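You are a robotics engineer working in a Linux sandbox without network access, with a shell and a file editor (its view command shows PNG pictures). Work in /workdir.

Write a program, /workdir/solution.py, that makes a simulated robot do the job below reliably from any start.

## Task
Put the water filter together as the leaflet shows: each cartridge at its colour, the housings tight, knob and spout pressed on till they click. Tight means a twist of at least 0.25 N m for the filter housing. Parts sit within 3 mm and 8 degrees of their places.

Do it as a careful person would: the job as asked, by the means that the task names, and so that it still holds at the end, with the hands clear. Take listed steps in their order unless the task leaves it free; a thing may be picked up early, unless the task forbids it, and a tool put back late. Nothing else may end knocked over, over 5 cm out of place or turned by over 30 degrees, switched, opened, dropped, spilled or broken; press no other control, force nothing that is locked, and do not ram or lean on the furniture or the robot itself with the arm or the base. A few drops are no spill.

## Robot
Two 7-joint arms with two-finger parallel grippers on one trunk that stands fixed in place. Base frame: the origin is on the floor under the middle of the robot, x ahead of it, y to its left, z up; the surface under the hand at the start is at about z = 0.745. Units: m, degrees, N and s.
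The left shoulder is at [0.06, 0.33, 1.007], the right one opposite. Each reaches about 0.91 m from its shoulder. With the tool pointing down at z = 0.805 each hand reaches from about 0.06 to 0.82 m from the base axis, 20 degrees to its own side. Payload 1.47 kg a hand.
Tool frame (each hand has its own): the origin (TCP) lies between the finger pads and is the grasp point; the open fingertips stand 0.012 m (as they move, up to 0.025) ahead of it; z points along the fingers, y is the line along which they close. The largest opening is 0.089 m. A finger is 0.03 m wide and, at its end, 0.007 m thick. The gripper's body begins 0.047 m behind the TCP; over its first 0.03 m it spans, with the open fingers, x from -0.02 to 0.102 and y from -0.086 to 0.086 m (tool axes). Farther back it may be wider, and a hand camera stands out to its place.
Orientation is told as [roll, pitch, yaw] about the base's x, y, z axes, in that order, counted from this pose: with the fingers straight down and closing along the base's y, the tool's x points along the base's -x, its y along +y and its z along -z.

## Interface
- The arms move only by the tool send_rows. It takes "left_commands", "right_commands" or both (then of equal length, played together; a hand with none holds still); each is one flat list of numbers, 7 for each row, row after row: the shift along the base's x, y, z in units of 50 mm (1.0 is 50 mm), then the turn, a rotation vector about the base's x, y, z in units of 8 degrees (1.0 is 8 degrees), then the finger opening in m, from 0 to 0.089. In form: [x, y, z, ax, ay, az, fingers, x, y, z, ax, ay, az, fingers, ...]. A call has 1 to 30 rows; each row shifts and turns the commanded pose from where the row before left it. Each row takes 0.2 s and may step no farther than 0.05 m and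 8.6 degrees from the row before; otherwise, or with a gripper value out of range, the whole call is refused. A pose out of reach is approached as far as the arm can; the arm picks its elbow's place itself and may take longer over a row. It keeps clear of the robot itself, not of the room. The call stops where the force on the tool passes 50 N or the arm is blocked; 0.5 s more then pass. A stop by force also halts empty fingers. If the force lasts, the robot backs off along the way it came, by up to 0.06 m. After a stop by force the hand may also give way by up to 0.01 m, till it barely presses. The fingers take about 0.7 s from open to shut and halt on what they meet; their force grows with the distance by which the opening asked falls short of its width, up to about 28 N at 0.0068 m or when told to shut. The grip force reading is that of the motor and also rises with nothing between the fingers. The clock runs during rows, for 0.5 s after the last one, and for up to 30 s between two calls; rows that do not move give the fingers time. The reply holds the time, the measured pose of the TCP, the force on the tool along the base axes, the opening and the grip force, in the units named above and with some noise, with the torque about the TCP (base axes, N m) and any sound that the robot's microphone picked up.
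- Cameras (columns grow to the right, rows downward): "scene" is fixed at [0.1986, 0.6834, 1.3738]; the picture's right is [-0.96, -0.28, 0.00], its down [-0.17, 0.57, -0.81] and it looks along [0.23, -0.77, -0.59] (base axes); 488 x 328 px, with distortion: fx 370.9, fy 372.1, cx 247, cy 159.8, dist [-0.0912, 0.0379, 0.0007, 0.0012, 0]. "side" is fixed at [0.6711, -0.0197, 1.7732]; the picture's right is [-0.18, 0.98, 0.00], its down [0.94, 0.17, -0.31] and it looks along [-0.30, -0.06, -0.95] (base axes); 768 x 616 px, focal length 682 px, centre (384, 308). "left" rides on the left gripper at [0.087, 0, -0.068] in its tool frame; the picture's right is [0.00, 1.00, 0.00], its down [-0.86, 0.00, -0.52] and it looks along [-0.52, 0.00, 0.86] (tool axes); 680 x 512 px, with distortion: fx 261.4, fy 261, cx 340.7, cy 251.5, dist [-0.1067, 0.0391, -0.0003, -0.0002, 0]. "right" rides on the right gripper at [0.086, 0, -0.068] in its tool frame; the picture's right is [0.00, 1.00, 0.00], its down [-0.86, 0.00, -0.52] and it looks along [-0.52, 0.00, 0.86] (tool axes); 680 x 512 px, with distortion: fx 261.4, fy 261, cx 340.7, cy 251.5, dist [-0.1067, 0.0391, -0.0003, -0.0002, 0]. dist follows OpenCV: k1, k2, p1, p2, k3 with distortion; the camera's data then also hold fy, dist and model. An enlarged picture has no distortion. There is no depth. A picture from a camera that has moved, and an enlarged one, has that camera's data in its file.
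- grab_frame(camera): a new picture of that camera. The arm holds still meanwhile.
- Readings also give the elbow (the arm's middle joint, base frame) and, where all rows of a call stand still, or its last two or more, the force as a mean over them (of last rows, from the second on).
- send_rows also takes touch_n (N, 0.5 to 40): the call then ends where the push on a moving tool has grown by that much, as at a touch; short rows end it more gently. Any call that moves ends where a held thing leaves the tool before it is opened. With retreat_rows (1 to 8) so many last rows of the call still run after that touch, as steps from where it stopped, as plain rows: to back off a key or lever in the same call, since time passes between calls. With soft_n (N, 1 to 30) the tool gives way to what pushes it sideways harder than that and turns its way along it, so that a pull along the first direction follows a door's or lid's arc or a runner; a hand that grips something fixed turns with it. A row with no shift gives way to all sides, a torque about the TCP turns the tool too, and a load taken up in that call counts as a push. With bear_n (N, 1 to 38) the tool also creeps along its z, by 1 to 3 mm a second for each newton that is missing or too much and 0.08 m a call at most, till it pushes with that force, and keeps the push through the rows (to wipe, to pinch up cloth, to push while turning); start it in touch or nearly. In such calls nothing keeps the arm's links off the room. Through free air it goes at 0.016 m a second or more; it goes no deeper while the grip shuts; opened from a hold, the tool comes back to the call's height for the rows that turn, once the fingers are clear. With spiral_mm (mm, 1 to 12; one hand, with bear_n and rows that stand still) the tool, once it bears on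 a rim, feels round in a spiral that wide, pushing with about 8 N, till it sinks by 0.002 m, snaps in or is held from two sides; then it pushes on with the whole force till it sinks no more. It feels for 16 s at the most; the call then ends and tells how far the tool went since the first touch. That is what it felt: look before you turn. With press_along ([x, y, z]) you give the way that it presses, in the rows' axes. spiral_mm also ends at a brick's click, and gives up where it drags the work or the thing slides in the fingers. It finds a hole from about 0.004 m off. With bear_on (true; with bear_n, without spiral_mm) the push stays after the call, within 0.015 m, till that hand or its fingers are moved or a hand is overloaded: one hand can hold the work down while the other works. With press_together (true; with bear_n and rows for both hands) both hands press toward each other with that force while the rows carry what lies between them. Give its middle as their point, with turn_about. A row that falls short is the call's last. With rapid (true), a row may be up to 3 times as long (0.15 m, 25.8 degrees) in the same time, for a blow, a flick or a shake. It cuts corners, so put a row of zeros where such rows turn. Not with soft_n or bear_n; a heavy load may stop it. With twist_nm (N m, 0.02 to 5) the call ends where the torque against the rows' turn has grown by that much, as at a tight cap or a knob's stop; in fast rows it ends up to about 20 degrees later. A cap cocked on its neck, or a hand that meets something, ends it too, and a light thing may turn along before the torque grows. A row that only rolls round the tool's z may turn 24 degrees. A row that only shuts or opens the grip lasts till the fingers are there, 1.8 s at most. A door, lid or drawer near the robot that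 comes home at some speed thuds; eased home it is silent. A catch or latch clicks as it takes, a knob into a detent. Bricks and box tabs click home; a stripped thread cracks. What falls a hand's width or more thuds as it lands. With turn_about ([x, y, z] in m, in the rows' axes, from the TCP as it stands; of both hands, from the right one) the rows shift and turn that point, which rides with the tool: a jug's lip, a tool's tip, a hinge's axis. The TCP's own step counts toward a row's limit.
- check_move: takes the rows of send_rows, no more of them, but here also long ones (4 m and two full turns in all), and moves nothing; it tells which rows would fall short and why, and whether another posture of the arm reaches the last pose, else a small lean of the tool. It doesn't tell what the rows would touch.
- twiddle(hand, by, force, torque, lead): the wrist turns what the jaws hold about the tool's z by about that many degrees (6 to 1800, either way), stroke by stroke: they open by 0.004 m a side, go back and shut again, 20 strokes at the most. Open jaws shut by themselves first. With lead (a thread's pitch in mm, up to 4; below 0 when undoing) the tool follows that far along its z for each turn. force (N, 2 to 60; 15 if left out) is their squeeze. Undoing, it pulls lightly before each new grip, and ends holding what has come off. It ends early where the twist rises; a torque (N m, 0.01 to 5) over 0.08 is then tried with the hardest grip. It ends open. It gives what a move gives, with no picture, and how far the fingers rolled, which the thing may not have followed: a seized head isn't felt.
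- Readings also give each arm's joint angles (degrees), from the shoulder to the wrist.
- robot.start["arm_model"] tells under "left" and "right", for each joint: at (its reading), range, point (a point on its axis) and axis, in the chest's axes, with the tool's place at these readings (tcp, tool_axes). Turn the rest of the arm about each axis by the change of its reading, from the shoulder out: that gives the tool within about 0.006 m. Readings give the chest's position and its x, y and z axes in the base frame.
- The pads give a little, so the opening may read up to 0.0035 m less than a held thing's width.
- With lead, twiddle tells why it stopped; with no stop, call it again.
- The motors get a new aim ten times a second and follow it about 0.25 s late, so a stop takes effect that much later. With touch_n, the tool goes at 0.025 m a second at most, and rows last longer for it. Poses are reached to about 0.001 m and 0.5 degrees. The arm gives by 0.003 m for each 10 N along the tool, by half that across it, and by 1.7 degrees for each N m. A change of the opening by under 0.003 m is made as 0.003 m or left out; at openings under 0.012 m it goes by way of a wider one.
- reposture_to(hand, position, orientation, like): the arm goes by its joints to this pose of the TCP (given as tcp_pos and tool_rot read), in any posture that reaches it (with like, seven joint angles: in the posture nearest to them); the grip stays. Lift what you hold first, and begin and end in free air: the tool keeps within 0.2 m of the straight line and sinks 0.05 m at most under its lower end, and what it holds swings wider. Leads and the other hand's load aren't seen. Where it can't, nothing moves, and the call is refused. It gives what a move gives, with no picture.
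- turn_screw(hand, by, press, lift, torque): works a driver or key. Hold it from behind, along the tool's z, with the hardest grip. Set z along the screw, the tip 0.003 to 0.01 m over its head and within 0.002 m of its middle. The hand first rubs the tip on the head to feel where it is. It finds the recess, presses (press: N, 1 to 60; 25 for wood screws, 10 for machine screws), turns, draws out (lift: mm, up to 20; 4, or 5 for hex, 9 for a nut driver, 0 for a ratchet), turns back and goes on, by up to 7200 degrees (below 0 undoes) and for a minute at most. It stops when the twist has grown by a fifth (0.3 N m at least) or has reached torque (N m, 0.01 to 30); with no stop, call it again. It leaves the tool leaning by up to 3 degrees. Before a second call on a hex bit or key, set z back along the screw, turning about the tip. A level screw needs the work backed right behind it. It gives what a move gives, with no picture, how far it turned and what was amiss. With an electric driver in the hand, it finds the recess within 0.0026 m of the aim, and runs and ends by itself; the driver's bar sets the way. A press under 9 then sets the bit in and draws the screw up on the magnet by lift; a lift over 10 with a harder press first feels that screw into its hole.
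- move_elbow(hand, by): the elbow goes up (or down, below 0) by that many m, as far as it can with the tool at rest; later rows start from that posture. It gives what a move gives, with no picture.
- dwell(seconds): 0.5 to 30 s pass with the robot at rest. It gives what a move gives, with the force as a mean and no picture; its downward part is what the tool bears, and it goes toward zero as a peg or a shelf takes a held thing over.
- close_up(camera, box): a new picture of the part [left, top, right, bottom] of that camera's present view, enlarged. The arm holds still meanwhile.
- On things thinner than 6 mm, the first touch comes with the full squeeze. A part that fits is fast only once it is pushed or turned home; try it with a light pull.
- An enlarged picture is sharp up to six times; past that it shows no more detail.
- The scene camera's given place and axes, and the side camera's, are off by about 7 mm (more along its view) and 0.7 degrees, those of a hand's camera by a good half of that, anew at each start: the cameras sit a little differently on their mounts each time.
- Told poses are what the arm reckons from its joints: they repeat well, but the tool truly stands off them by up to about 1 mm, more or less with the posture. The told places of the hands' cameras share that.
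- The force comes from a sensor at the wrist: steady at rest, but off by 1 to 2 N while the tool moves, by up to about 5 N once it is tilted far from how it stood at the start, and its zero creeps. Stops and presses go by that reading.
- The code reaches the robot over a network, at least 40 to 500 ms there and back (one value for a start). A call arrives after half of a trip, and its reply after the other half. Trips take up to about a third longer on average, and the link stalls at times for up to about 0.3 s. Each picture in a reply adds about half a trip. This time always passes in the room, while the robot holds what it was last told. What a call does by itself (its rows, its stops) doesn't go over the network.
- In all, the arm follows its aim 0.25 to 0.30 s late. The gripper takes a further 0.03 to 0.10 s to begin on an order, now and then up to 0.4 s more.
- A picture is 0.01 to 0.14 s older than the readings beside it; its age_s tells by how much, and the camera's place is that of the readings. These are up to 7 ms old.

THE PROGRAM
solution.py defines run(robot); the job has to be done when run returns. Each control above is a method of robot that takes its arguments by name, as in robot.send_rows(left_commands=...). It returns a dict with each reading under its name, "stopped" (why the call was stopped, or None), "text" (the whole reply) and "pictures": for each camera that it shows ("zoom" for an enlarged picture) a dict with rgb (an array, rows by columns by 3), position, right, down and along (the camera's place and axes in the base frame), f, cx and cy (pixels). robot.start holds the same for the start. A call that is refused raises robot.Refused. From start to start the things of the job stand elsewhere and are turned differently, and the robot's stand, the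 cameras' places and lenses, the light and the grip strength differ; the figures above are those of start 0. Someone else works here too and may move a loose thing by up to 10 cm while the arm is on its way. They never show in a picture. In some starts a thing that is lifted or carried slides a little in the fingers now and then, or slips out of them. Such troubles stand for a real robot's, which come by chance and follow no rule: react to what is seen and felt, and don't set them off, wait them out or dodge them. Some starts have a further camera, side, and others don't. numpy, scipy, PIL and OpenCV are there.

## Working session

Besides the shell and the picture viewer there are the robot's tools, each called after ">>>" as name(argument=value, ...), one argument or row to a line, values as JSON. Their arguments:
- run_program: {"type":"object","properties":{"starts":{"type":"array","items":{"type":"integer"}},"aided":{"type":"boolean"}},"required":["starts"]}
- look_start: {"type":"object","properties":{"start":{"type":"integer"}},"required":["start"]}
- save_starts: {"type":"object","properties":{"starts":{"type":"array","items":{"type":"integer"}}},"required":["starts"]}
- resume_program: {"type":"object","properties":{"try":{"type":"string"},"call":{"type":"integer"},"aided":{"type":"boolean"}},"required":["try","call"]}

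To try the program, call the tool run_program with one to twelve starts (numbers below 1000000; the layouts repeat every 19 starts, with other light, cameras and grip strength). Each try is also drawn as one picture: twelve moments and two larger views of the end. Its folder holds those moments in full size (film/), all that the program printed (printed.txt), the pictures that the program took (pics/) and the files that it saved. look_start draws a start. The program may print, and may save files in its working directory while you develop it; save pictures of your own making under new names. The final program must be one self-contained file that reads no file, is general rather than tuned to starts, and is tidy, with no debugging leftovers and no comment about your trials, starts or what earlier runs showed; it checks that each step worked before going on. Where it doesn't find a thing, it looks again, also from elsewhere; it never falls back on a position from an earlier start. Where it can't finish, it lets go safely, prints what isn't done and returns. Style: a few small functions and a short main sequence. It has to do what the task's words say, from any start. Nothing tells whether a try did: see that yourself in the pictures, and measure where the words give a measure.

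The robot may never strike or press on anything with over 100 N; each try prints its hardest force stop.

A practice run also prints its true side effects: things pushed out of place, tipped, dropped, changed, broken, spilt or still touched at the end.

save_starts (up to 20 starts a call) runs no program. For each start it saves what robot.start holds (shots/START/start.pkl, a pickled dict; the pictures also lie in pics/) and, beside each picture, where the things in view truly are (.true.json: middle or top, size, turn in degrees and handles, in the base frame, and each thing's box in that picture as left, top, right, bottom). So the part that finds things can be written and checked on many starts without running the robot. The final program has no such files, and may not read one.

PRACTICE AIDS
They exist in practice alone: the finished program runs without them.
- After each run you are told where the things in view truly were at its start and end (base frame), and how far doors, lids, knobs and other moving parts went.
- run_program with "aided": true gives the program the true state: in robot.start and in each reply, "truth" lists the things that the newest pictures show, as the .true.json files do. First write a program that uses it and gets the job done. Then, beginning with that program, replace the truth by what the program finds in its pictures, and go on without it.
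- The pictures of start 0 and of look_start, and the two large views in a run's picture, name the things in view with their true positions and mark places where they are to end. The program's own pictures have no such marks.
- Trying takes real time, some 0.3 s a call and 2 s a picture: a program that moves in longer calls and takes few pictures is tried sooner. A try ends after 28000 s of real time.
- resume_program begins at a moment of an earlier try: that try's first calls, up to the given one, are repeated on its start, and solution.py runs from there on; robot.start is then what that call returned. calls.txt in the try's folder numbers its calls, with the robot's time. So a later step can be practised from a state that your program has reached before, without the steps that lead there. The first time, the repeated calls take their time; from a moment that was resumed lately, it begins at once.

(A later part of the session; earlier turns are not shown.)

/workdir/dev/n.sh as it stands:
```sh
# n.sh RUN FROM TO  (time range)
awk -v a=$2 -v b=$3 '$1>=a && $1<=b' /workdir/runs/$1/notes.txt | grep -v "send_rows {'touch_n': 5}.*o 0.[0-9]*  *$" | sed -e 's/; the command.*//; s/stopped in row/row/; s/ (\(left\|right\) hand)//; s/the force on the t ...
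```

>>> run_program(
  starts=[0,2,3,7,12,16],
)

```text
start 0: the program ran to its end; ended at 1331 s after 642 calls; force stops 0; side effects: wf knob is still touched; picture: runs/016_start0/film.png
truly, at the start (base frame, m): seal ring middle [0.332, -0.007, 0.758], turned -2.0 degrees; sediment cartridge middle [0.528, 0.166, 0.792], turned 140.0 degrees; cartridge stopper middle [0.542, -0.041, 0.757], turned 111.0 degrees; seal ring middle [0.33, -0.094, 0.758], turned -2.0 degrees; carbon cartridge middle [0.619, 0.256, 0.792], turned 172.0 degrees; cartridge stopper middle [0.647, 0.167, 0.757], turned 6.0 degrees; seal ring middle [0.327, -0.181, 0.758], turned -2.0 degrees; ceramic cartridge middle [0.348, 0.191, 0.792], turned 145.0 degrees; cartridge stopper middle [0.417, 0.276, 0.757], turned 171.0 degrees; filter housing middle [0.542, -0.284, 0.815], turned 3.0 degrees; filter housing middle [0.441, -0.25, 0.815], turned 0.0 degrees; filter housing middle [0.395, -0.377, 0.771], turned 115.0 degrees; swan spout middle [0.52, -0.178, 0.835], turned -94.0 degrees; tap knob middle [0.307, -0.28, 0.755], turned -72.0 degrees; seal rest middle [0.33, -0.094, 0.75], turned -92.0 degrees; spout stand middle [0.521, -0.163, 0.759], turned -94.0 degrees
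truly, at the end (base frame, m): seal ring middle [0.425, 0.07, 0.777], turned -2.0 degrees; sediment cartridge middle [0.425, 0.07, 0.835], turned 121.0 degrees; cartridge stopper middle [0.425, -0.1, 0.887], turned 108.0 degrees; seal ring middle [0.425, -0.015, 0.777], turned -4.0 degrees; carbon cartridge middle [0.425, -0.015, 0.834], turned 132.0 degrees; cartridge stopper middle [0.425, -0.015, 0.887], turned -25.0 degrees; seal ring middle [0.425, -0.1, 0.777], turned 11.0 degrees; ceramic cartridge middle [0.425, -0.1, 0.834], turned 111.0 degrees; cartridge stopper middle [0.425, 0.069, 0.887], turned 141.0 degrees; filter housing middle [0.425, -0.015, 0.85], turned 70.0 degrees; filter housing middle [0.425, 0.07, 0.85], turned 38.0 degrees; filter housing middle [0.425, -0.1, 0.85], turned -172.0 degrees; swan spout middle [0.52, -0.178, 0.835], turned -94.0 degrees; tap knob middle [0.399, -0.178, 0.786], turned 132.0 degrees; seal rest middle [0.33, -0.093, 0.75], turned -92.0 degrees; spout stand middle [0.521, -0.163, 0.759], turned -94.0 degrees
378 Trouble: it is not where it was take>find_again | stop-sed
717 Trouble: it does not sit in its place screw>check_seated | hous+0.09
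1252 Trouble: it does not click press | knob-0.16
1331 Trouble: it does not click press | knob-0.16

start 2: the program ran to its end; ended at 964 s after 475 calls; force stops 0; side effects: wf housing1 is still touched; picture: runs/016_start2/film.png
truly, at the start (base frame, m): seal ring middle [0.438, 0.182, 0.758], turned 12.0 degrees; sediment cartridge middle [0.726, 0.267, 0.792], turned 109.0 degrees; cartridge stopper middle [0.747, 0.142, 0.757], turned 113.0 degrees; seal ring middle [0.456, 0.097, 0.758], turned 12.0 degrees; carbon cartridge middle [0.572, 0.34, 0.792], turned 105.0 degrees; cartridge stopper middle [0.423, 0.341, 0.757], turned 7.0 degrees; seal ring middle [0.474, 0.012, 0.758], turned 12.0 degrees; ceramic cartridge middle [0.594, 0.249, 0.792], turned -42.0 degrees; cartridge stopper middle [0.614, 0.45, 0.757], turned -140.0 degrees; filter housing middle [0.686, -0.196, 0.771], turned 177.0 degrees; filter housing middle [0.686, -0.364, 0.771], turned -71.0 degrees; filter housing middle [0.542, -0.247, 0.771], turned -179.0 degrees; swan spout middle [0.753, 0.028, 0.835], turned -52.0 degrees; tap knob middle [0.494, -0.112, 0.755], turned 51.0 degrees; seal rest middle [0.456, 0.097, 0.75], turned -78.0 degrees; ribbed roller middle [0.455, 0.51, 0.765], turned -90.0 degrees
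truly, at the end (base frame, m): seal ring middle [0.575, 0.169, 0.777], turned -32.0 degrees; sediment cartridge middle [0.575, 0.17, 0.834], turned 99.0 degrees; cartridge stopper middle [0.576, 0.085, 0.887], turned 102.0 degrees; seal ring middle [0.575, 0.085, 0.777], turned 27.0 degrees; carbon cartridge middle [0.575, 0.085, 0.834], turned 74.0 degrees; cartridge stopper middle [0.576, 0.17, 0.887], turned -14.0 degrees; seal ring middle [0.575, 0.0, 0.777], turned 19.0 degrees; ceramic cartridge middle [0.575, 0.0, 0.834], turned -121.0 degrees; cartridge stopper middle [0.576, -0.001, 0.887], turned 120.0 degrees; filter housing middle [0.575, 0.17, 0.85], turned -144.0 degrees; filter housing middle [0.687, -0.262, 1.096], turned -71.0 degrees; filter housing middle [0.575, 0.085, 0.85], turned -173.0 degrees; swan spout middle [0.753, 0.028, 0.835], turned -52.0 degrees; tap knob middle [0.494, -0.112, 0.755], turned 51.0 degrees; ribbed roller middle [0.455, 0.51, 0.765], turned -90.0 degrees; brown studded roller middle [0.465, 0.585, 0.76], turned -90.0 degrees
892 Trouble: it found no way there; nothing moved hand_over>travel>swing>call>call | hous-0.09
964 Trouble: it found no way there; nothing moved hand_over>travel>swing>call>call | hous-0.09

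start 3: the program ran to its end; ended at 1286 s after 634 calls; force stops 0; side effects: none; picture: runs/016_start3/film.png
truly, at the start (base frame, m): seal ring middle [0.477, 0.168, 0.758], turned 6.0 degrees; sediment cartridge middle [0.718, 0.194, 0.792], turned -158.0 degrees; cartridge stopper middle [0.653, 0.174, 0.757], turned -144.0 degrees; seal ring middle [0.486, 0.081, 0.758], turned 6.0 degrees; carbon cartridge middle [0.577, 0.323, 0.792], turned 8.0 degrees; cartridge stopper middle [0.643, 0.385, 0.757], turned -175.0 degrees; seal ring middle [0.495, -0.005, 0.758], turned 6.0 degrees; ceramic cartridge middle [0.697, 0.261, 0.792], turned 114.0 degrees; cartridge stopper middle [0.761, 0.096, 0.757], turned -70.0 degrees; filter housing middle [0.71, -0.192, 0.771], turned -108.0 degrees; filter housing middle [0.723, -0.291, 0.771], turned -86.0 degrees; filter housing middle [0.523, -0.26, 0.771], turned 151.0 degrees; swan spout middle [0.678, -0.044, 0.835], turned -81.0 degrees; tap knob middle [0.466, -0.089, 0.755], turned 60.0 degrees; brown studded roller middle [0.465, 0.585, 0.76], turned -90.0 degrees; red studded roller middle [0.47, 0.66, 0.76], turned -90.0 degrees
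truly, at the end (base frame, m): seal ring middle [0.576, 0.17, 0.777], turned 11.0 degrees; sediment cartridge middle [0.575, 0.17, 0.834], turned -139.0 degrees; cartridge stopper middle [0.575, 0.0, 0.887], turned -152.0 degrees; seal ring middle [0.575, 0.085, 0.777], turned 35.0 degrees; carbon cartridge middle [0.575, 0.085, 0.834], turned -21.0 degrees; cartridge stopper middle [0.575, 0.085, 0.888], turned 165.0 degrees; seal ring middle [0.575, 0.0, 0.777], turned -22.0 degrees; ceramic cartridge middle [0.575, 0.0, 0.834], turned 94.0 degrees; cartridge stopper middle [0.575, 0.17, 0.888], turned -70.0 degrees; filter housing middle [0.575, 0.085, 0.85], turned 157.0 degrees; filter housing middle [0.575, 0.0, 0.85], turned 63.0 degrees; filter housing middle [0.575, 0.17, 0.85], turned -142.0 degrees; swan spout middle [0.599, -0.106, 0.854], turned -90.0 degrees; tap knob middle [0.549, -0.078, 0.785], turned 1.0 degrees; spout stand middle [0.676, -0.029, 0.759], turned -81.0 degrees; seal rest middle [0.486, 0.08, 0.75], turned -84.0 degrees
6 Trouble: stopped (right hand): the arm was blocked prepare>survey>swing | 
470 Trouble: the fingers did not close on it take>seize | stop-cer

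start 7: the program ran to its end; ended at 1400 s after 664 calls; force stops 1, the hardest at 50 N; side effects: wf knob is still touched; picture: runs/016_start7/film.png
truly, at the start (base frame, m): seal ring middle [0.47, 0.164, 0.758], turned -3.0 degrees; sediment cartridge middle [0.563, 0.307, 0.792], turned -101.0 degrees; cartridge stopper middle [0.471, 0.346, 0.757], turned -140.0 degrees; seal ring middle [0.466, 0.077, 0.758], turned -3.0 degrees; carbon cartridge middle [0.667, 0.38, 0.792], turned 142.0 degrees; cartridge stopper middle [0.677, 0.129, 0.757], turned -125.0 degrees; seal ring middle [0.462, -0.01, 0.758], turned -3.0 degrees; ceramic cartridge middle [0.662, 0.2, 0.792], turned -19.0 degrees; cartridge stopper middle [0.672, 0.286, 0.757], turned 96.0 degrees; filter housing middle [0.666, -0.216, 0.771], turned 36.0 degrees; filter housing middle [0.553, -0.283, 0.771], turned -46.0 degrees; filter housing middle [0.532, -0.148, 0.815], turned 60.0 degrees; swan spout middle [0.696, -0.048, 0.835], turned -94.0 degrees; tap knob middle [0.422, -0.159, 0.755], turned -11.0 degrees; seal rest middle [0.466, 0.077, 0.75], turned -93.0 degrees; spout stand middle [0.697, -0.033, 0.759], turned -94.0 degrees
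truly, at the end (base frame, m): seal ring middle [0.574, 0.17, 0.777], turned 5.0 degrees; sediment cartridge middle [0.575, 0.17, 0.835], turned -122.0 degrees; cartridge stopper middle [0.576, 0.085, 0.886], turned -170.0 degrees; seal ring middle [0.575, 0.086, 0.777], turned 3.0 degrees; carbon cartridge middle [0.575, 0.085, 0.834], turned 93.0 degrees; cartridge stopper middle [0.575, 0.17, 0.888], turned -124.0 degrees; seal ring middle [0.575, 0.0, 0.777], turned -19.0 degrees; ceramic cartridge middle [0.575, 0.0, 0.834], turned -38.0 degrees; cartridge stopper middle [0.575, 0.0, 0.888], turned 71.0 degrees; filter housing middle [0.575, 0.0, 0.85], turned 110.0 degrees; filter housing middle [0.575, 0.085, 0.85], turned 156.0 degrees; filter housing middle [0.575, 0.17, 0.85], turned 87.0 degrees; swan spout middle [0.696, -0.048, 0.835], turned -94.0 degrees; tap knob middle [0.549, -0.078, 0.785], turned -13.0 degrees; spout stand middle [0.697, -0.033, 0.759], turned -94.0 degrees; seal rest middle [0.466, 0.078, 0.75], turned -93.0 degrees
884 Trouble: it is not where it was take>find_again | hous-0.09
1240 Trouble: stopped in row 3 (left hand): the force on the tool passed its limit at 50 N (the readings are from a press>go | knob-0.16
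1316 Trouble: it does not click press | knob-0.16
1400 Trouble: it does not click press | knob-0.16

start 12: the program ran to its end; ended at 1562 s after 750 calls; force stops 0; side effects: none; picture: runs/016_start12/film.png
truly, at the start (base frame, m): seal ring middle [0.462, 0.033, 0.758], turned -8.0 degrees; sediment cartridge middle [0.737, 0.091, 0.792], turned 54.0 degrees; cartridge stopper middle [0.462, 0.121, 0.757], turned -8.0 degrees; seal ring middle [0.45, -0.053, 0.758], turned -8.0 degrees; carbon cartridge middle [0.667, 0.185, 0.792], turned -106.0 degrees; cartridge stopper middle [0.496, 0.189, 0.757], turned -38.0 degrees; seal ring middle [0.438, -0.14, 0.758], turned -8.0 degrees; ceramic cartridge middle [0.567, 0.166, 0.792], turned -93.0 degrees; cartridge stopper middle [0.69, 0.329, 0.757], turned -65.0 degrees; filter housing middle [0.651, -0.247, 0.815], turned 9.0 degrees; filter housing middle [0.66, -0.377, 0.771], turned -138.0 degrees; filter housing middle [0.494, -0.363, 0.771], turned -16.0 degrees; swan spout middle [0.727, -0.065, 0.835], turned -68.0 degrees; tap knob middle [0.41, -0.28, 0.755], turned -139.0 degrees; seal rest middle [0.45, -0.053, 0.75], turned -98.0 degrees; ribbed roller middle [0.455, 0.41, 0.765], turned -90.0 degrees
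truly, at the end (base frame, m): seal ring middle [0.575, 0.071, 0.777], turned 12.0 degrees; sediment cartridge middle [0.575, 0.07, 0.834], turned 43.0 degrees; cartridge stopper middle [0.575, -0.015, 0.887], turned -28.0 degrees; seal ring middle [0.575, -0.014, 0.777], turned 8.0 degrees; carbon cartridge middle [0.575, -0.015, 0.834], turned -127.0 degrees; cartridge stopper middle [0.575, 0.07, 0.887], turned -48.0 degrees; seal ring middle [0.575, -0.1, 0.777], turned -9.0 degrees; ceramic cartridge middle [0.575, -0.1, 0.834], turned -103.0 degrees; cartridge stopper middle [0.575, -0.1, 0.887], turned 165.0 degrees; filter housing middle [0.575, 0.07, 0.85], turned 37.0 degrees; filter housing middle [0.575, -0.015, 0.85], turned 74.0 degrees; filter housing middle [0.575, -0.1, 0.85], turned 49.0 degrees; swan spout middle [0.675, -0.225, 0.77], turned 40.0 degrees; tap knob middle [0.549, -0.178, 0.785], turned 101.0 degrees; seal rest middle [0.45, -0.053, 0.75], turned -98.0 degrees; ribbed roller middle [0.455, 0.41, 0.765], turned -90.0 degrees
640 Trouble: it does not sit in its place screw>check_seated | hous+0.09
892 Trouble: it does not sit in its place screw>check_seated | hous+0.00
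1134 Trouble: it does not sit in its place screw>check_seated | hous-0.09
1366 Trouble: it does not click press | knob-0.16
1509 Trouble: it does not sit in its place put>check_seated | spou-0.16
1533 Trouble: no hand can get at it take>choose | spou-0.16
1561 Trouble: no hand can get at it take>choose | spou-0.16

start 16: the program ran to its end; ended at 1314 s after 588 calls; force stops 0; side effects: none; picture: runs/016_start16/film.png
truly, at the start (base frame, m): seal ring middle [0.451, 0.047, 0.758], turned 7.0 degrees; sediment cartridge middle [0.645, 0.106, 0.792], turned -78.0 degrees; cartridge stopper middle [0.682, 0.027, 0.757], turned 168.0 degrees; seal ring middle [0.462, -0.039, 0.758], turned 7.0 degrees; carbon cartridge middle [0.639, 0.195, 0.792], turned 31.0 degrees; cartridge stopper middle [0.462, 0.229, 0.757], turned 116.0 degrees; seal ring middle [0.473, -0.125, 0.758], turned 7.0 degrees; ceramic cartridge middle [0.562, 0.158, 0.792], turned 153.0 degrees; cartridge stopper middle [0.689, -0.069, 0.757], turned -16.0 degrees; filter housing middle [0.728, -0.349, 0.771], turned 97.0 degrees; filter housing middle [0.554, -0.433, 0.771], turned 51.0 degrees; filter housing middle [0.562, -0.316, 0.771], turned 90.0 degrees; swan spout middle [0.741, -0.173, 0.835], turned -65.0 degrees; tap knob middle [0.469, -0.215, 0.755], turned -76.0 degrees; red studded roller middle [0.47, 0.51, 0.76], turned -90.0 degrees; end knob middle [0.465, 0.582, 0.757], turned 0.0 degrees
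truly, at the end (base frame, m): seal ring middle [0.575, 0.02, 0.777], turned 11.0 degrees; sediment cartridge middle [0.575, 0.02, 0.834], turned -88.0 degrees; cartridge stopper middle [0.575, -0.15, 0.888], turned -142.0 degrees; seal ring middle [0.575, -0.065, 0.777], turned 5.0 degrees; carbon cartridge middle [0.575, -0.065, 0.834], turned 10.0 degrees; cartridge stopper middle [0.576, 0.02, 0.887], turned 96.0 degrees; seal ring middle [0.575, -0.149, 0.777], turned -3.0 degrees; ceramic cartridge middle [0.575, -0.15, 0.834], turned 133.0 degrees; cartridge stopper middle [0.576, -0.065, 0.888], turned 14.0 degrees; filter housing middle [0.575, -0.065, 0.85], turned 35.0 degrees; filter housing middle [0.575, 0.02, 0.85], turned 86.0 degrees; filter housing middle [0.575, -0.15, 0.85], turned 9.0 degrees; swan spout middle [0.741, -0.173, 0.835], turned -65.0 degrees; tap knob middle [0.549, -0.228, 0.786], turned -165.0 degrees; spout stand middle [0.735, -0.159, 0.759], turned -65.0 degrees; seal rest middle [0.461, -0.038, 0.75], turned -83.0 degrees
1239 Trouble: it does not click press | knob-0.16
1314 Trouble: it does not click press | knob-0.16
```

```bash
cd /workdir; sh dev/n.sh 016_start16 1185 1240 140; echo; sh dev/n.sh 016_start7 1205 1242 140; echo; sh dev/n.sh 016_start3 1150 1290 140 | grep -v "choose\|find_ag"
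```

```text
1190 c512 r {'touch_n': 4} [ 0.5491 -0.2295 0.8081] F [0.2 0.3 1.2] o 0.0257 row 17: TOUCH
1192 c513 r {'bear_n': 15} [ 0.5493 -0.2294 0.8079] F [-5.8 0.6 14.6] o 0.0257 
1192 c513 lower [ 0.4 -0.3 0.7]
1196 c516 fit check_seated v63 knob 0.83 d [0.5 0.6 0. ] r [ 0. 0. -0.] at [ 0.5496 -0.2265 0.775 ]
1196 c516 put 
1196 c516 choose knob [ 0.55 -0.227 0.784] right tilt 12 roll 20 cpu 2.9
1210 c521 fit check_seated v64 knob 0.87 d [-0.6 -1.5 0. ] r [ 0. 0. -0.] at [ 0.549 -0.2281 0.775 ]
1214 c523 r {'touch_n': 3} [ 0.548 -0.2284 0.823 ] F [0.4 0.1 1. ] o 0.0 row 10: TOUCH
1218 c526 r {} [ 0.5481 -0.2286 0.8227] F [-1.8 0.2 8.1] o 0.0 
1219 c527 r {} [ 0.5481 -0.2287 0.8226] F [-2.8 0.4 10.4] o 0.0 
1220 c528 r {} [ 0.547 -0.2294 0.8216] F [-4.5 0.6 13.5] o 0.0 
1221 c529 r {} [ 0.547 -0.2293 0.8216] F [-5.7 -0.7 15.3] o 0.0 
1222 c530 r {} [ 0.5469 -0.2293 0.8216] F [-4.8 -0.1 17. ] o 0.0 
1223 c531 r {} [ 0.5469 -0.2294 0.8216] F [-4.2 0.5 18.3] o 0.0 
1225 c532 r {} [ 0.5469 -0.2294 0.8216] F [-4.9 0.7 20.6] o 0.0 
1226 c533 r {} [ 0.5468 -0.2293 0.8215] F [-4.3 0.3 23.8] o 0.0 
1227 c534 r {} [ 0.5468 -0.2293 0.8215] F [-4.7 0.1 26.1] o 0.0 
1228 c535 r {} [ 0.5469 -0.2294 0.8215] F [-5.5 0.2 28.3] o 0.0 
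1229 c536 r {} [ 0.5468 -0.2294 0.8215] F [-4.8 1.1 29.7] o 0.0 
1230 c537 r {} [ 0.5469 -0.2294 0.8215] F [-5.7 1.1 32.1] o 0.0 
1232 c538 r {} [ 0.5467 -0.2293 0.8215] F [-4.5 0.8 35.3] o 0.0 
1233 c539 r {} [ 0.5468 -0.2294 0.8214] F [-5.3 1. 37.3] o 0.0 
1234 c540 r {} [ 0.5467 -0.2294 0.8215] F [-4.5 1.6 39. ] o 0.0 
1235 c541 r {} [ 0.5466 -0.2293 0.8214] F [-4.3 0.6 40.8] o 0.0 
1236 c542 r {} [ 0.5467 -0.2293 0.8214] F [-5. 0.5 43. ] o 0.0 
1238 c543 r {} [ 0.5467 -0.2293 0.8214] F [-5.4 1.5 46.9] o 0.0 
1239 c544 ##### Trouble: it does not click press

1210 c536 l {} [ 0.5498 -0.0792 0.8229] F [-1.6 -0.2 6.6] o 0.0 
1211 c537 l {} [ 0.5496 -0.0796 0.8225] F [-1.3 -0.1 8.3] o 0.0 
1212 c538 l {} [ 0.5496 -0.0796 0.8224] F [-1.9 0.5 9.9] o 0.0 
1213 c539 l {} [ 0.5497 -0.0796 0.8224] F [-2.6 1.2 11.3] o 0.0 
1214 c540 l {} [ 0.5497 -0.0796 0.8224] F [-3.3 1.8 12.8] o 0.0 
1215 c541 l {} [ 0.5498 -0.0795 0.8224] F [-3.1 1.1 14.9] o 0.0 
1216 c542 l {} [ 0.5496 -0.0795 0.8224] F [-2.6 1.9 16.4] o 0.0 
1217 c543 l {} [ 0.5496 -0.0795 0.8223] F [-3.1 2.6 17.9] o 0.0 
1218 c544 l {} [ 0.5496 -0.0795 0.8223] F [-3.8 3.1 19.3] o 0.0 
1220 c545 l {} [ 0.5496 -0.0794 0.8223] F [-2.9 2. 19.7] o 0.0 
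1221 c546 l {} [ 0.5496 -0.0794 0.8223] F [-3.9 2.6 21.3] o 0.0 
1222 c547 l {} [ 0.5496 -0.0794 0.8223] F [-4.1 4.3 24.2] o 0.0 
1223 c548 l {} [ 0.5495 -0.0794 0.8222] F [-3.8 3.5 24.9] o 0.0 
1224 c549 l {} [ 0.5495 -0.0793 0.8222] F [-4.4 4. 26.4] o 0.0 
1225 c550 l {} [ 0.5494 -0.0793 0.8222] F [-3.3 3. 26.9] o 0.0 
1226 c551 l {} [ 0.5494 -0.0793 0.8222] F [-4.3 3.6 28.5] o 0.0 
1228 c552 l {} [ 0.5494 -0.0793 0.8221] F [-4.4 5.1 31.3] o 0.0 
1229 c553 l {} [ 0.5492 -0.0793 0.822 ] F [-3.6 3.9 32. ] o 0.0 
1230 c554 l {} [ 0.5492 -0.0793 0.822 ] F [-4.3 4.5 33.4] o 0.0 
1231 c555 l {} [ 0.5492 -0.0792 0.822 ] F [-3.5 3.5 34.1] o 0.0 
1232 c556 l {} [ 0.5492 -0.0792 0.8219] F [-4.2 4.2 35.7] o 0.0 
1233 c557 l {} [ 0.5492 -0.0792 0.8219] F [-3.8 3.4 36.5] o 0.0 
1234 c558 l {} [ 0.5491 -0.0791 0.8219] F [-4.2 5. 39.3] o 0.0 
1236 c559 l {} [ 0.5491 -0.0791 0.8218] F [-3.6 4.2 40.3] o 0.0 
1237 c560 l {} [ 0.5491 -0.0791 0.8218] F [-4.2 4.8 41.7] o 0.0 
1238 c561 l {} [ 0.549 -0.079 0.8218] F [-3.3 3.6 42.5] o 0.0 
1239 c562 l {} [ 0.549 -0.079 0.8218] F [-4. 4.2 44.1] o 0.0 
1240 c563 l {} [ 0.5472 -0.0787 0.8224] F [-0.5 0.8 1.1] o 0.0 row 3: the force on the tool passed its limit at 50 N (the readings are from 
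1240 c563 ##### Trouble: row 3: the force on the tool passed its limit at 50 N (the readings are from after the stop)

1174 c561 seize 0.026 [0.0056 0.0004 0.0313]
1183 c565 fit line_up v74 knob 0.85 d [ 0.1 -0.4 0.1] r [-0.1 -0. 0. ] at [ 0.5491 -0.079 0.8072]
1183 c565 fit line_up v74 manifold 0.97 d [-0.3 1.2 0. ] r [0. 0. 0.3] at [0.5755 0.0853 0.775 ]
1188 c570 fit line_up v75 knob 0.85 d [-0. -0. 0.] r [-0. -0. 0.] at [ 0.5498 -0.0779 0.8077]
1188 c570 fit line_up v75 manifold 0.89 d [-0.2 0.3 0. ] r [0. 0. 0.2] at [0.5753 0.0856 0.775 ]
1192 c575 fit line_up v76 knob 0.85 d [-0. -0. 0.] r [-0. -0. 0.] at [ 0.5497 -0.0778 0.8062]
1192 c575 fit line_up v76 manifold 0.95 d [-0.1 -0.2 0. ] r [0. 0. 0.1] at [0.5753 0.0855 0.775 ]
1200 c580 l {'touch_n': 4} [ 0.5491 -0.0786 0.8162] F [-0.4 1.4 0.2] o 0.026 row 14: TOUCH
1203 c581 l {'bear_n': 15} [ 0.549 -0.079 0.8078] F [-7.7 7.1 14.4] o 0.026 
1203 c581 lower [-0.2 -0.6 1.1]
1206 c584 fit check_seated v77 knob 0.83 d [0.9 0.3 0. ] r [ 0. 0. -0.] at [ 0.5508 -0.0773 0.775 ]
1206 c584 put 
1223 c591 fit check_seated v78 knob 0.86 d [-1.7 -1.2 0. ] r [ 0. 0. -0.] at [ 0.5491 -0.0786 0.775 ]
1227 c593 r {'touch_n': 3} [ 0.5475 -0.0787 0.8229] F [-0.5 -0.6 -0.9] o 0.0 row 11: TOUCH
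1232 c597 r {} [ 0.5477 -0.0787 0.8225] F [-4.2 -1.4 9.2] o 0.0 
1233 c598 r {} [ 0.547 -0.0792 0.8219] F [-3.8 -1.5 9.8] o 0.0 
1234 c599 r {} [ 0.547 -0.0794 0.8217] F [-5.2 -1.8 11.2] o 0.0 
1235 c600 r {} [ 0.5468 -0.0794 0.8216] F [-4. -1.2 12.7] o 0.0 
1236 c601 r {} [ 0.5472 -0.0787 0.8216] F [-3.5 -0.2 14.1] o 0.0 snap
1237 c603 fit check_seated v79 knob 0.85 d [-0.2 0.4 0. ] r [0. 0. 0.] at [ 0.5489 -0.0781 0.775 ]
1237 c603 press 
1237 c603 ===== spou-0.16
1257 c615 seize 0.0712 [-0.0265 -0.0301 0.1204]
1264 c619 fit line_up v81 spout 0.83 d [-0.1 -0.2 0.2] r [-0.2 0.1 0.9] at [ 0.5998 -0.0764 0.8115]
1264 c619 fit line_up v81 manifold 0.86 d [-1.1 -0.5 0. ] r [ 0. 0. -0.] at [0.5742 0.0849 0.775 ]
1269 c624 fit line_up v82 spout 0.84 d [-0.1 -0. -0.1] r [-0. 0.1 -0. ] at [ 0.5989 -0.0773 0.811 ]
1269 c624 fit line_up v82 manifold 0.96 d [ 0.2 -0.3 0. ] r [ 0. 0. -0.] at [0.5743 0.0847 0.775 ]
1278 c629 r {'touch_n': 4} [ 0.599 -0.1087 0.8977] F [-0.2 -0.5 -1.6] o 0.0712 
1280 c630 r {'bear_n': 15} [ 0.6005 -0.1091 0.8949] F [-5.3 -2.5 15.5] o 0.0708 snap
1280 c630 lower [ 1.2 -0.4 -3.1]
1285 c633 fit check_seated v83 spout 0.72 d [ 1.3 -0.6 0. ] r [ 0. 0. -1.6] at [ 0.6001 -0.0788 0.775 ]
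1285 c633 put 
```

```bash
cd /workdir && sh dev/n.sh 016_start12 1470 1510 140; sh dev/n.sh 016_start12 520 641 140;  sh dev/n.sh 016_start2 880 893 140; sh dev/n.sh 016_start3 462 471 140; head -5 runs/016_start3/notes.txt | cut -c1-200
```

```text
1474 c708 fit line_up v99 spout 0.70 d [-0.1 -0.2 -0.1] r [-0.1 0. 0.2] at [ 0.6057 -0.1736 0.8119]
1474 c708 fit line_up v99 manifold 0.50 d [ 2.4 -0.2 0. ] r [ 0. 0. -0.1] at [ 0.5842 -0.0118 0.775 ]
1483 c713 r {'touch_n': 4} [ 0.611 -0.2065 0.9113] F [0.3 0.7 0.5] o 0.07 row 15: TOUCH
1486 c714 r {'bear_n': 15} [ 0.6141 -0.2074 0.9109] F [ 0.5 -1.2 14.5] o 0.07 
1488 c715 r {'touch_n': 4} [ 0.6153 -0.2075 0.9102] F [ 0.2 0.1 -0.4] o 0.07 row 4: TOUCH
1490 c716 r {'bear_n': 15} [ 0.6189 -0.2092 0.9093] F [ 1.8 -1. 14.7] o 0.0695 
1492 c717 r {'touch_n': 4} [ 0.6187 -0.2073 0.901 ] F [ 0. 0.5 -0.2] o 0.042 row 6: TOUCH
1505 c718 r {'bear_n': 15, 'spiral_mm': 4} [ 0.6186 -0.2071 0.8223] F [ 0.1 -0.4 2.4] o 0.0 
1505 c718 lower [ 8.1 -1.4 -77.9]
1509 c721 fit check_seated v100 spout 0.10 d [0.4 1.3 0. ] r [0. 0. 2.3] at [ 0.6077 -0.1736 0.775 ]
1509 c721 ##### Trouble: it does not sit in its place put>check_seated
522 c302 seize 0.0135 [-0.0154 -0.0002 0.0404]
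531 c306 fit line_up v44 stopper 0.71 d [ 0.3 0.1 -0.2] r [0.4 0.5 0. ] at [ 0.576 -0.1007 0.9008]
531 c306 fit line_up v44 ceramic c 0.81 d [-0.1 -0. 0. ] r [ 0. 0. -0.] at [ 0.5759 -0.1012 0.787 ]
536 c311 fit line_up v45 stopper 0.75 d [ 0.1 -0.8 1.5] r [-0.8 -0.7 0.1] at [ 0.577 -0.1019 0.9037]
536 c311 fit line_up v45 ceramic c 0.87 d [-0. 0.1 0. ] r [ 0. 0. -0.] at [ 0.5759 -0.1011 0.787 ]
541 c316 fit line_up v46 stopper 0.76 d [-0.4 0.5 -1.2] r [0.4 0.5 0. ] at [ 0.5746 -0.1009 0.9014]
541 c316 fit line_up v46 ceramic c 0.96 d [-0.2 -0.1 0. ] r [ 0. 0. -0.] at [ 0.5757 -0.1012 0.787 ]
546 c321 fit line_up v47 stopper 0.81 d [-0. -0.2 0.3] r [-0.2 -0.2 0. ] at [ 0.5765 -0.1018 0.9034]
546 c321 fit line_up v47 ceramic c 0.99 d [ 0.3 -0. 0. ] r [0. 0. 0.] at [ 0.5759 -0.1012 0.787 ]
554 c326 l {'touch_n': 4} [ 0.5743 -0.1 0.9216] F [ 0.2 0.5 -0.6] o 0.0135 row 15: TOUCH
557 c327 l {'bear_n': 15} [ 0.576 -0.1019 0.9188] F [-2.5 2.9 14.6] o 0.0135 
557 c327 lower [ 2. -2.6 0.9]
560 c330 fit check_seated v48 stopper 0.89 d [-0.3 0. 0. ] r [0. 0. 0.] at [ 0.5756 -0.1012 0.875 ]
560 c330 put 
560 c330 ===== hous+0.09
560 c330 choose housing [ 0.651 -0.247 0.814] right tilt 12 roll 2 cpu 1.0
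575 c337 find_again True v49 [ 0.6517 -0.2468 0.745 ] 0.71
587 c344 seize 0.0488 [-0.0288 -0.0002 0.1387]
594 c348 fit line_up v50 housing 0.73 d [-0.6 0. -0.2] r [ 0. 0.5 -0.2] at [0.5748 0.0701 0.9214]
594 c348 fit line_up v50 manifold 0.58 d [ 0.6 -0.8 0. ] r [ 0. 0. -0.] at [ 0.5761 -0.0168 0.775 ]
599 c353 fit line_up v51 housing 0.70 d [ 0.2 -0.1 -0.3] r [ 0. -0.2 0.1] at [0.5765 0.0682 0.9202]
599 c353 fit line_up v51 manifold 0.60 d [0.1 0.8 0. ] r [ 0. 0. -0.1] at [ 0.5762 -0.016 0.775 ]
611 c358 r {'touch_n': 4} [0.5758 0.0687 1.0051] F [ 0. 0.5 -0.9] o 0.0488 
618 c359 r {'touch_n': 4} [0.5761 0.0687 0.9466] F [-0.4 0.4 -0.7] o 0.0488 
621 c360 r {'touch_n': 4} [0.5757 0.0687 0.9289] F [-0.3 0.3 -0.7] o 0.0488 row 10: TOUCH
623 c361 r {'bear_n': 15} [0.5783 0.0692 0.9288] F [-1.3 -1.1 13.2] o 0.0488 
623 c361 lower [ 2.8 0.7 -1.2]
627 c364 fit check_seated v52 housing 0.73 d [-1. 2.1 0. ] r [0. 0. 0.2] at [0.5757 0.0711 0.7878]
627 c364 put 
627 c364 choose housing [0.576 0.071 0.857] left tilt 0 roll -3 cpu 0.0
640 c371 fit check_seated v53 housing 0.65 d [ 1.3 -2.8 0. ] r [ 0. 0. -0.4] at [0.577 0.0683 0.7878]
640 c371 ##### Trouble: it does not sit in its place screw>check_seated
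888 c437 seize 0.049 [0.0617 0. 0.015 ]
892 c438 choose housing [0.42 0. 1.04] left tilt 35 roll 83 cpu 0.2
892 c439 ##### Trouble: it found no way there; nothing moved hand_over>travel>swing>call>call
470 c289 ##### Trouble: the fingers did not close on it take>seize
6 c4    r reposture_to {} [ 0.4462 -0.1762  1.0354] F [0.  0.2 0. ] o 0.0116 stopped (right hand): the arm was blocked; the commanded pose is now the measured one 
6 c4 ##### Trouble: stopped (right hand): the arm was blocked; the commanded pose is now the measured one prepare>survey>swing
35 c24   fit calibrate v4 manifold 0.88 d [ 2.6  1.8 -4.3] r [-0.2  0.1  0.1] at [0.5726 0.0878 0.7707]
42 c28   fit calibrate v5 manifold 0.99 d [ 1.4  0.1 -4.2] r [-0.1 -0.2  2.1] at [0.5734 0.0821 0.7708]
49 c32   fit calibrate v6 manifold 0.89 d [-2.   0.4 -4.2] r [-0.  -0.3  0.1] at [0.578  0.0824 0.7708]
```

```bash
cd /workdir && wc -l src/*.py && cat src/a_base.py src/b_arm.py src/c_view.py
```

```text
   74 src/a_base.py
  143 src/b_arm.py
   82 src/c_view.py
  121 src/d_shape.py
  102 src/e_parts.py
  156 src/f_bench.py
   86 src/g_plan.py
  193 src/h_work.py
   71 src/i_main.py
 1028 total
"""Assembles the water filter: rings, cartridges, stoppers, housings, knob and spout."""
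from functools import cache, cached_property
from itertools import permutations, product

import cv2
import numpy as np
from scipy.spatial import cKDTree
from scipy.spatial.transform import Rotation

TABLE = 0.745
UP = np.array([0.0, 0.0, 1.0])


class Trouble(Exception):
    """A step did not work out."""


# ---------------------------------------------------------------- poses

def unit(v):
    return v / np.maximum(np.linalg.norm(v, axis=-1, keepdims=True), 1e-12)


def turn(vector):
    """The rotation matrix of a rotation vector."""
    return cv2.Rodrigues(np.asarray(vector, float))[0]


def euler(yaw=0.0, pitch=0.0, roll=0.0):
    return Rotation.from_euler("xyz", [roll, pitch, yaw], degrees=True).as_matrix()


def tool_axes(yaw=0.0, pitch=0.0, roll=0.0):
    return euler(yaw, pitch, roll) * [-1, 1, -1]


def heading(v):
    return np.degrees(np.arctan2(v[1], v[0]))


def angle(a, b):
    return np.degrees(np.arccos(np.clip(a @ b, -1, 1)))


class Pose:
    """A place p and axes R; `pose @ other` chains poses and `pose(points)` maps points."""

    def __init__(self, p=(0, 0, 0), R=np.eye(3)):
        self.p, self.R = np.array(p, float), np.array(R, float)

    def __matmul__(self, other):
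        return Pose(self(other.p), self.R @ other.R)

    def __call__(self, points):
        return np.asarray(points) @ self.R.T + self.p

    def __add__(self, shift):
        return Pose(self.p + shift, self.R)

    def inverse(self):
        return Pose(-self.p @ self.R, self.R.T)

    def nudged(self, step):
        """Shifted by step[:3] and turned by step[3:], in its own axes."""
        return self @ Pose(step[:3], turn(step[3:]))

    def back(self, distance):
        return self + -distance * self.axis

    @property
    def axis(self):
        return self.R[:, 2]


# ---------------------------------------------------------------- arms

REACH = 0.636      # from shoulder to wrist, a little short of a straight arm
CAMERA = Pose((0.0865, 0, -0.0683), np.transpose([[0, 1, 0], [-0.856, 0, -0.517], [-0.517, 0, 0.856]]))


def fingertip(opening):
    """How far the fingertips stand ahead of the TCP."""
    return np.sqrt(0.055 ** 2 - (opening / 2 - 0.009) ** 2) - 0.030


class Arm:
    """One arm with its gripper and hand camera."""

    def __init__(self, robot, name):
        self.robot, self.name, self.side = robot, name, 1 if name == "left" else -1
        self.model = {key: np.array(value) for key, value in robot.start["arm_model"][name].items()}
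        self.chest = np.array(robot.start["chest position"])
        self.shoulder = self.chest + self.model["point"][0]
        self.state, self.opening, self.clicks = robot.start, 0.089, 0
        self.mount, self.doubt = CAMERA, 0.008      # the camera's pose on the tool and how far it may be off
        self.held, self.hold = None, None           # the thing in the fingers and its pose on the tool
        self.style, self.origin = None, None        # the grip used on it and the pose it was taken from
        self.swivel = np.radians(0 if name == "left" else 35)      # keeps the right elbow off the wall

    def read(self, key):
        return np.array(self.state[f"{self.name}_{key}"])

    @property
    def pose(self):
        return Pose(self.read("tcp_pos"), tool_axes(*self.read("tool_rot")[::-1]))

    def call(self, control, **arguments):
        try:
            self.state = getattr(self.robot, control)(**arguments)
        except self.robot.Refused as refusal:
            raise Trouble(str(refusal)) from None
        self.clicks += any(word in str(self.state.get("heard")) for word in ("snap", "click"))
        return self.state["stopped"]

    def chain(self, joints):
        """The joints' points and axes and the tool's pose at these joint angles (radians)."""
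        link, points, axes = Pose(self.chest), [], []
        for bend, point, axis in zip(joints - np.radians(self.model["at"]), self.model["point"], self.model["axis"]):
            points.append(link(point))
            axes.append(link.R @ axis)
            R = turn(axis * bend)
            link = link @ Pose(point - R @ point, R)
        return np.array(points), np.array(axes), link @ Pose(self.model["tcp"], self.model["tool_axes"].T)

    def stretch(self, pose):
        """The distance from shoulder to wrist that a tool pose needs."""
        x, y, z = pose.inverse()(self.shoulder)
        return np.hypot(np.hypot(x, y) - 0.076, z + 0.247)

    def bearings(self, pose):
        """The heading from shoulder to wrist at a tool pose, and how far the camera is turned from it."""
        bearing = heading(pose.back(0.2).p - self.shoulder)
        return bearing, (heading(-pose.R[:, 0]) - bearing) % 360 - 180

    def solve(self, pose, joints):
        """Joint angles for a tool pose with the elbow at its swivel, starting from `joints`; or None."""
        for _ in range(60):
            points, axes, tool = self.chain(joints)
            line = unit(points[4] - points[0])
            left = unit(np.cross(UP, line))
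            across = left * np.cos(self.swivel) - np.cross(line, left) * np.sin(self.swivel)
            error = np.r_[pose.p - tool.p, 0.3 * Rotation.from_matrix(pose.R @ tool.R.T).as_rotvec(),
                          0.3 * across @ (points[0] - points[3])]
            if np.abs(error).max() < 2e-4:
                joints = (joints + np.pi) % (2 * np.pi) - np.pi
                low, high = np.radians(self.model["range"].T + [[6], [-6]])
                return joints if np.all((low < joints) & (joints < high)) else None
            elbow = np.cross(axes, points[3] - points) * (np.arange(7) < 3)[:, None]
            wrist = np.cross(axes, points[4] - points) * (np.arange(7) < 4)[:, None]
            share = (points[3] - points[0]) @ line / np.linalg.norm(points[4] - points[0])
            J = np.c_[np.cross(axes, tool.p - points), 0.3 * axes, 0.3 * (elbow - share * wrist) @ across].T
            step = J.T @ np.linalg.solve(J @ J.T + 2e-5 * np.eye(7), error)
            joints = joints + step * min(1, 0.5 / np.abs(step).max())
        return None

    def posture(self, pose):
        """The elbow-up joint angles for a tool pose, or None if it is out of reach."""
        if self.stretch(pose) > REACH + 0.004:
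            return None
        (bearing, roll), lean = self.bearings(pose), 0 if self.side > 0 else 60
        joints = np.radians([-self.side * bearing + lean, lean / 2, -lean, 105, lean / 2, 65, self.side * roll])
        return self.solve(pose, joints)

    def swing(self, pose):
        """Goes through free air to a pose, by the joints, into the posture that `posture` gives."""
        joints = self.posture(pose)
        if joints is None:
            raise Trouble(f"the {self.name} arm does not reach {pose.p.round(2)}")
        angles = Rotation.from_matrix(pose.R * [-1, 1, -1]).as_euler("xyz", degrees=True)
        stopped = self.call("reposture_to", hand=self.name, position=pose.p.tolist(),
                            orientation=angles.tolist(), like=np.degrees(joints).tolist())
        if stopped:
            raise Trouble(stopped)

    def send(self, rows, **options):
        """Sends rows of shift (m) and turn (rad); returns why they were stopped, or None."""
        flat = [np.r_[np.array(row[:3]) / 0.05, np.degrees(row[3:]) / 8, self.opening] for row in rows]
        return self.call("send_rows", **{f"{self.name}_commands": np.ravel(flat).tolist()}, **options)

    def move(self, *poses, step=0.03, **options):
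        """Goes from pose to pose in straight lines; returns why it was stopped, or None."""
        rows = []
        for start, end in zip((self.pose, *poses), poses):
            way = np.r_[end.p - start.p, Rotation.from_matrix(end.R @ start.R.T).as_rotvec()]
            count = int(max(np.linalg.norm(way[:3]) / step, np.linalg.norm(way[3:]) / 0.12)) + 1
            rows += [way / count] * count
        for first in range(0, len(rows), 29):
            if self.send(rows[first:first + 29] + [np.zeros(6)], **options):
                break
        return self.state["stopped"]

    def go(self, *poses, **options):
        """A move that should meet nothing."""
        if self.move(*poses, **options):
            raise Trouble(self.state["stopped"])

    def settle(self, pose):
        """Goes to a pose nearby and corrects what is left of the error."""
        for _ in range(4):
            self.go(pose)
            if np.linalg.norm(pose.p - self.pose.p) < 3e-4 and np.abs(pose.R - self.pose.R).max() < 0.003:
                return

    def grip(self, opening):
        self.opening = float(np.clip(opening, 0, 0.089))
        self.send([np.zeros(6)])
        return float(self.read("opening"))

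    def look(self, close=True):
        """A picture from the hand camera: its middle enlarged, or all of it."""
        if not close:
            return View(self, self.robot.grab_frame(camera=self.name)["pictures"][self.name])
        height, width = self.robot.start["pictures"][self.name]["rgb"].shape[:2]
        box = [width // 4, height // 4, 3 * width // 4, 3 * height // 4]
        return View(self, self.robot.close_up(camera=self.name, box=box)["pictures"]["zoom"])


# ---------------------------------------------------------------- pictures

def grid(*spans, step):
    """Points that fill a box, given as one (low, high) span for each axis."""
    ticks = [np.linspace(low, high, int(np.ceil((high - low) / step - 1e-6)) + 1) for low, high in spans]
    return np.stack(np.meshgrid(*ticks, indexing="ij"), -1).reshape(-1, len(spans))


# log(red / green), log(blue / green) and log(green), each less the table's
COLOURS = dict(table=(0, 0, 0), white=(0.16, 0.08, 0.2), grey=(0.15, 0.09, -0.45), black=(0.11, 0.1, -1.25),
               red=(0.8, 0.06, -0.6), orange=(0.48, -0.26, -0.35), tan=(0.29, -0.18, 0), brown=(0.34, 0.02, -0.8),
               blue=(-0.33, 0.58, -0.55), green=(-0.4, -0.21, -0.25), glass=(-0.05, 0.18, -0.4))


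class View:
    """A picture from a hand camera, with the state that the hand was in."""

    def __init__(self, arm, picture):
        self.arm, self.tool, self.opening = arm, arm.pose, float(arm.read("opening"))
        self.focal = np.array([picture["f"], picture.get("fy", picture["f"])])
        self.centre, self.radial = np.array([picture["cx"], picture["cy"]]), picture.get("dist", (0, 0))[:2]
        rgb = picture["rgb"].astype(np.float32)
        self.size = np.array(rgb.shape[1::-1])
        self.image = cv2.GaussianBlur(np.log(rgb + 4 + 0.15 * np.median(rgb)), (0, 0), 0.9)

    @property
    def camera(self):
        return self.tool @ self.arm.mount

    def project(self, points):
        local = self.camera.inverse()(points)
        flat = np.clip(local[..., :2] / np.maximum(local[..., 2:], 1e-3), -3, 3)
        square = (flat ** 2).sum(-1, keepdims=True)
        return flat * (1 + self.radial[0] * square + self.radial[1] * square ** 2) * self.focal + self.centre

    def sees(self, points):
        """Which points lie in the picture and not behind the gripper."""
        pixels, eye, margin = self.project(points), self.arm.mount.p, self.arm.doubt
        seen = np.all((pixels > 4) & (pixels < self.size - 5), -1)
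        way = self.tool.inverse()(points) - eye
        for x in (0.015, -0.015):
            share = (x - eye[0]) / np.minimum(way[..., 0], -1e-6)
            out = np.abs(eye[1] + share * way[..., 1]) - self.opening / 2
            back = fingertip(self.opening) - eye[2] - share * way[..., 2]
            finger = (back > -margin) & (out > -margin) & (out < 0.009 + 0.55 * back + margin)
            seen &= (share > 1) | ~(finger | (back > fingertip(self.opening) + 0.040))
        return seen

    @staticmethod
    def sample(image, pixels):
        return cv2.remap(image, pixels.astype(np.float32), None, cv2.INTER_LINEAR, borderMode=cv2.BORDER_REPLICATE)

    @cached_property
    def shares(self):
        """For each named colour, a picture of how well the pixels match it."""
        tint = self.image @ np.float32([[1, 0, 0], [-1, -1, 1], [0, 1, 0]])
        cloth = grid((0.3, 0.85), (-0.45, 0.5), (TABLE, TABLE), step=0.007)
        cloth = self.sample(tint, self.project(cloth[self.sees(cloth)])[None])[0]
        pallor = cloth[:, 0] + cloth[:, 1]
        tint = tint - np.median(cloth[pallor < np.percentile(pallor, 5) + 0.1], 0)
        odds = np.array([-(((tint - np.float32(colour)) / np.float32([0.08, 0.08, 0.45])) ** 2).sum(-1)
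                         for colour in COLOURS.values()])
        odds = np.exp(odds - odds.max(0))
        return dict(zip(COLOURS, odds / odds.sum(0)))

    def edges(self, points, tangents, reach):
        """Looks for edges within `reach` across an outline; gives their pixels, their normals and which were found."""
        pixels = self.project(points)
        normals = unit(self.project(points + 1e-4 * tangents) - pixels)[:, ::-1] * [1, -1]
        scale = self.focal[0] / np.median(self.camera.inverse()(points)[:, 2])
        width = max(2, round(reach * scale))
        steps = np.arange(-width - 2, width + 3)
        lines = pixels[:, None] + steps[:, None] * normals[:, None]
        profile = sum(self.sample(self.image, lines + side * normals[:, None, ::-1] * [1, -1]) for side in (-2, 0, 2))
        slope = np.linalg.norm(profile[:, 2:] - profile[:, :-2], axis=-1) / 3
        before, peak, after = slope[:, :-2], slope[:, 1:-1], slope[:, 2:]
        worth = np.sqrt(peak) * (peak > before) * (peak >= after) * (peak > 0.06) / (1 + (steps[2:-2] / width) ** 2)
        best = np.arange(len(points)), worth.argmax(1)
        offset = steps[2:-2][best[1]] + (after - before)[best] / (2 * np.abs(2 * peak - before - after)[best] + 1e-6)
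        return pixels + offset[:, None] * normals, normals / scale, worth[best] > 0
```

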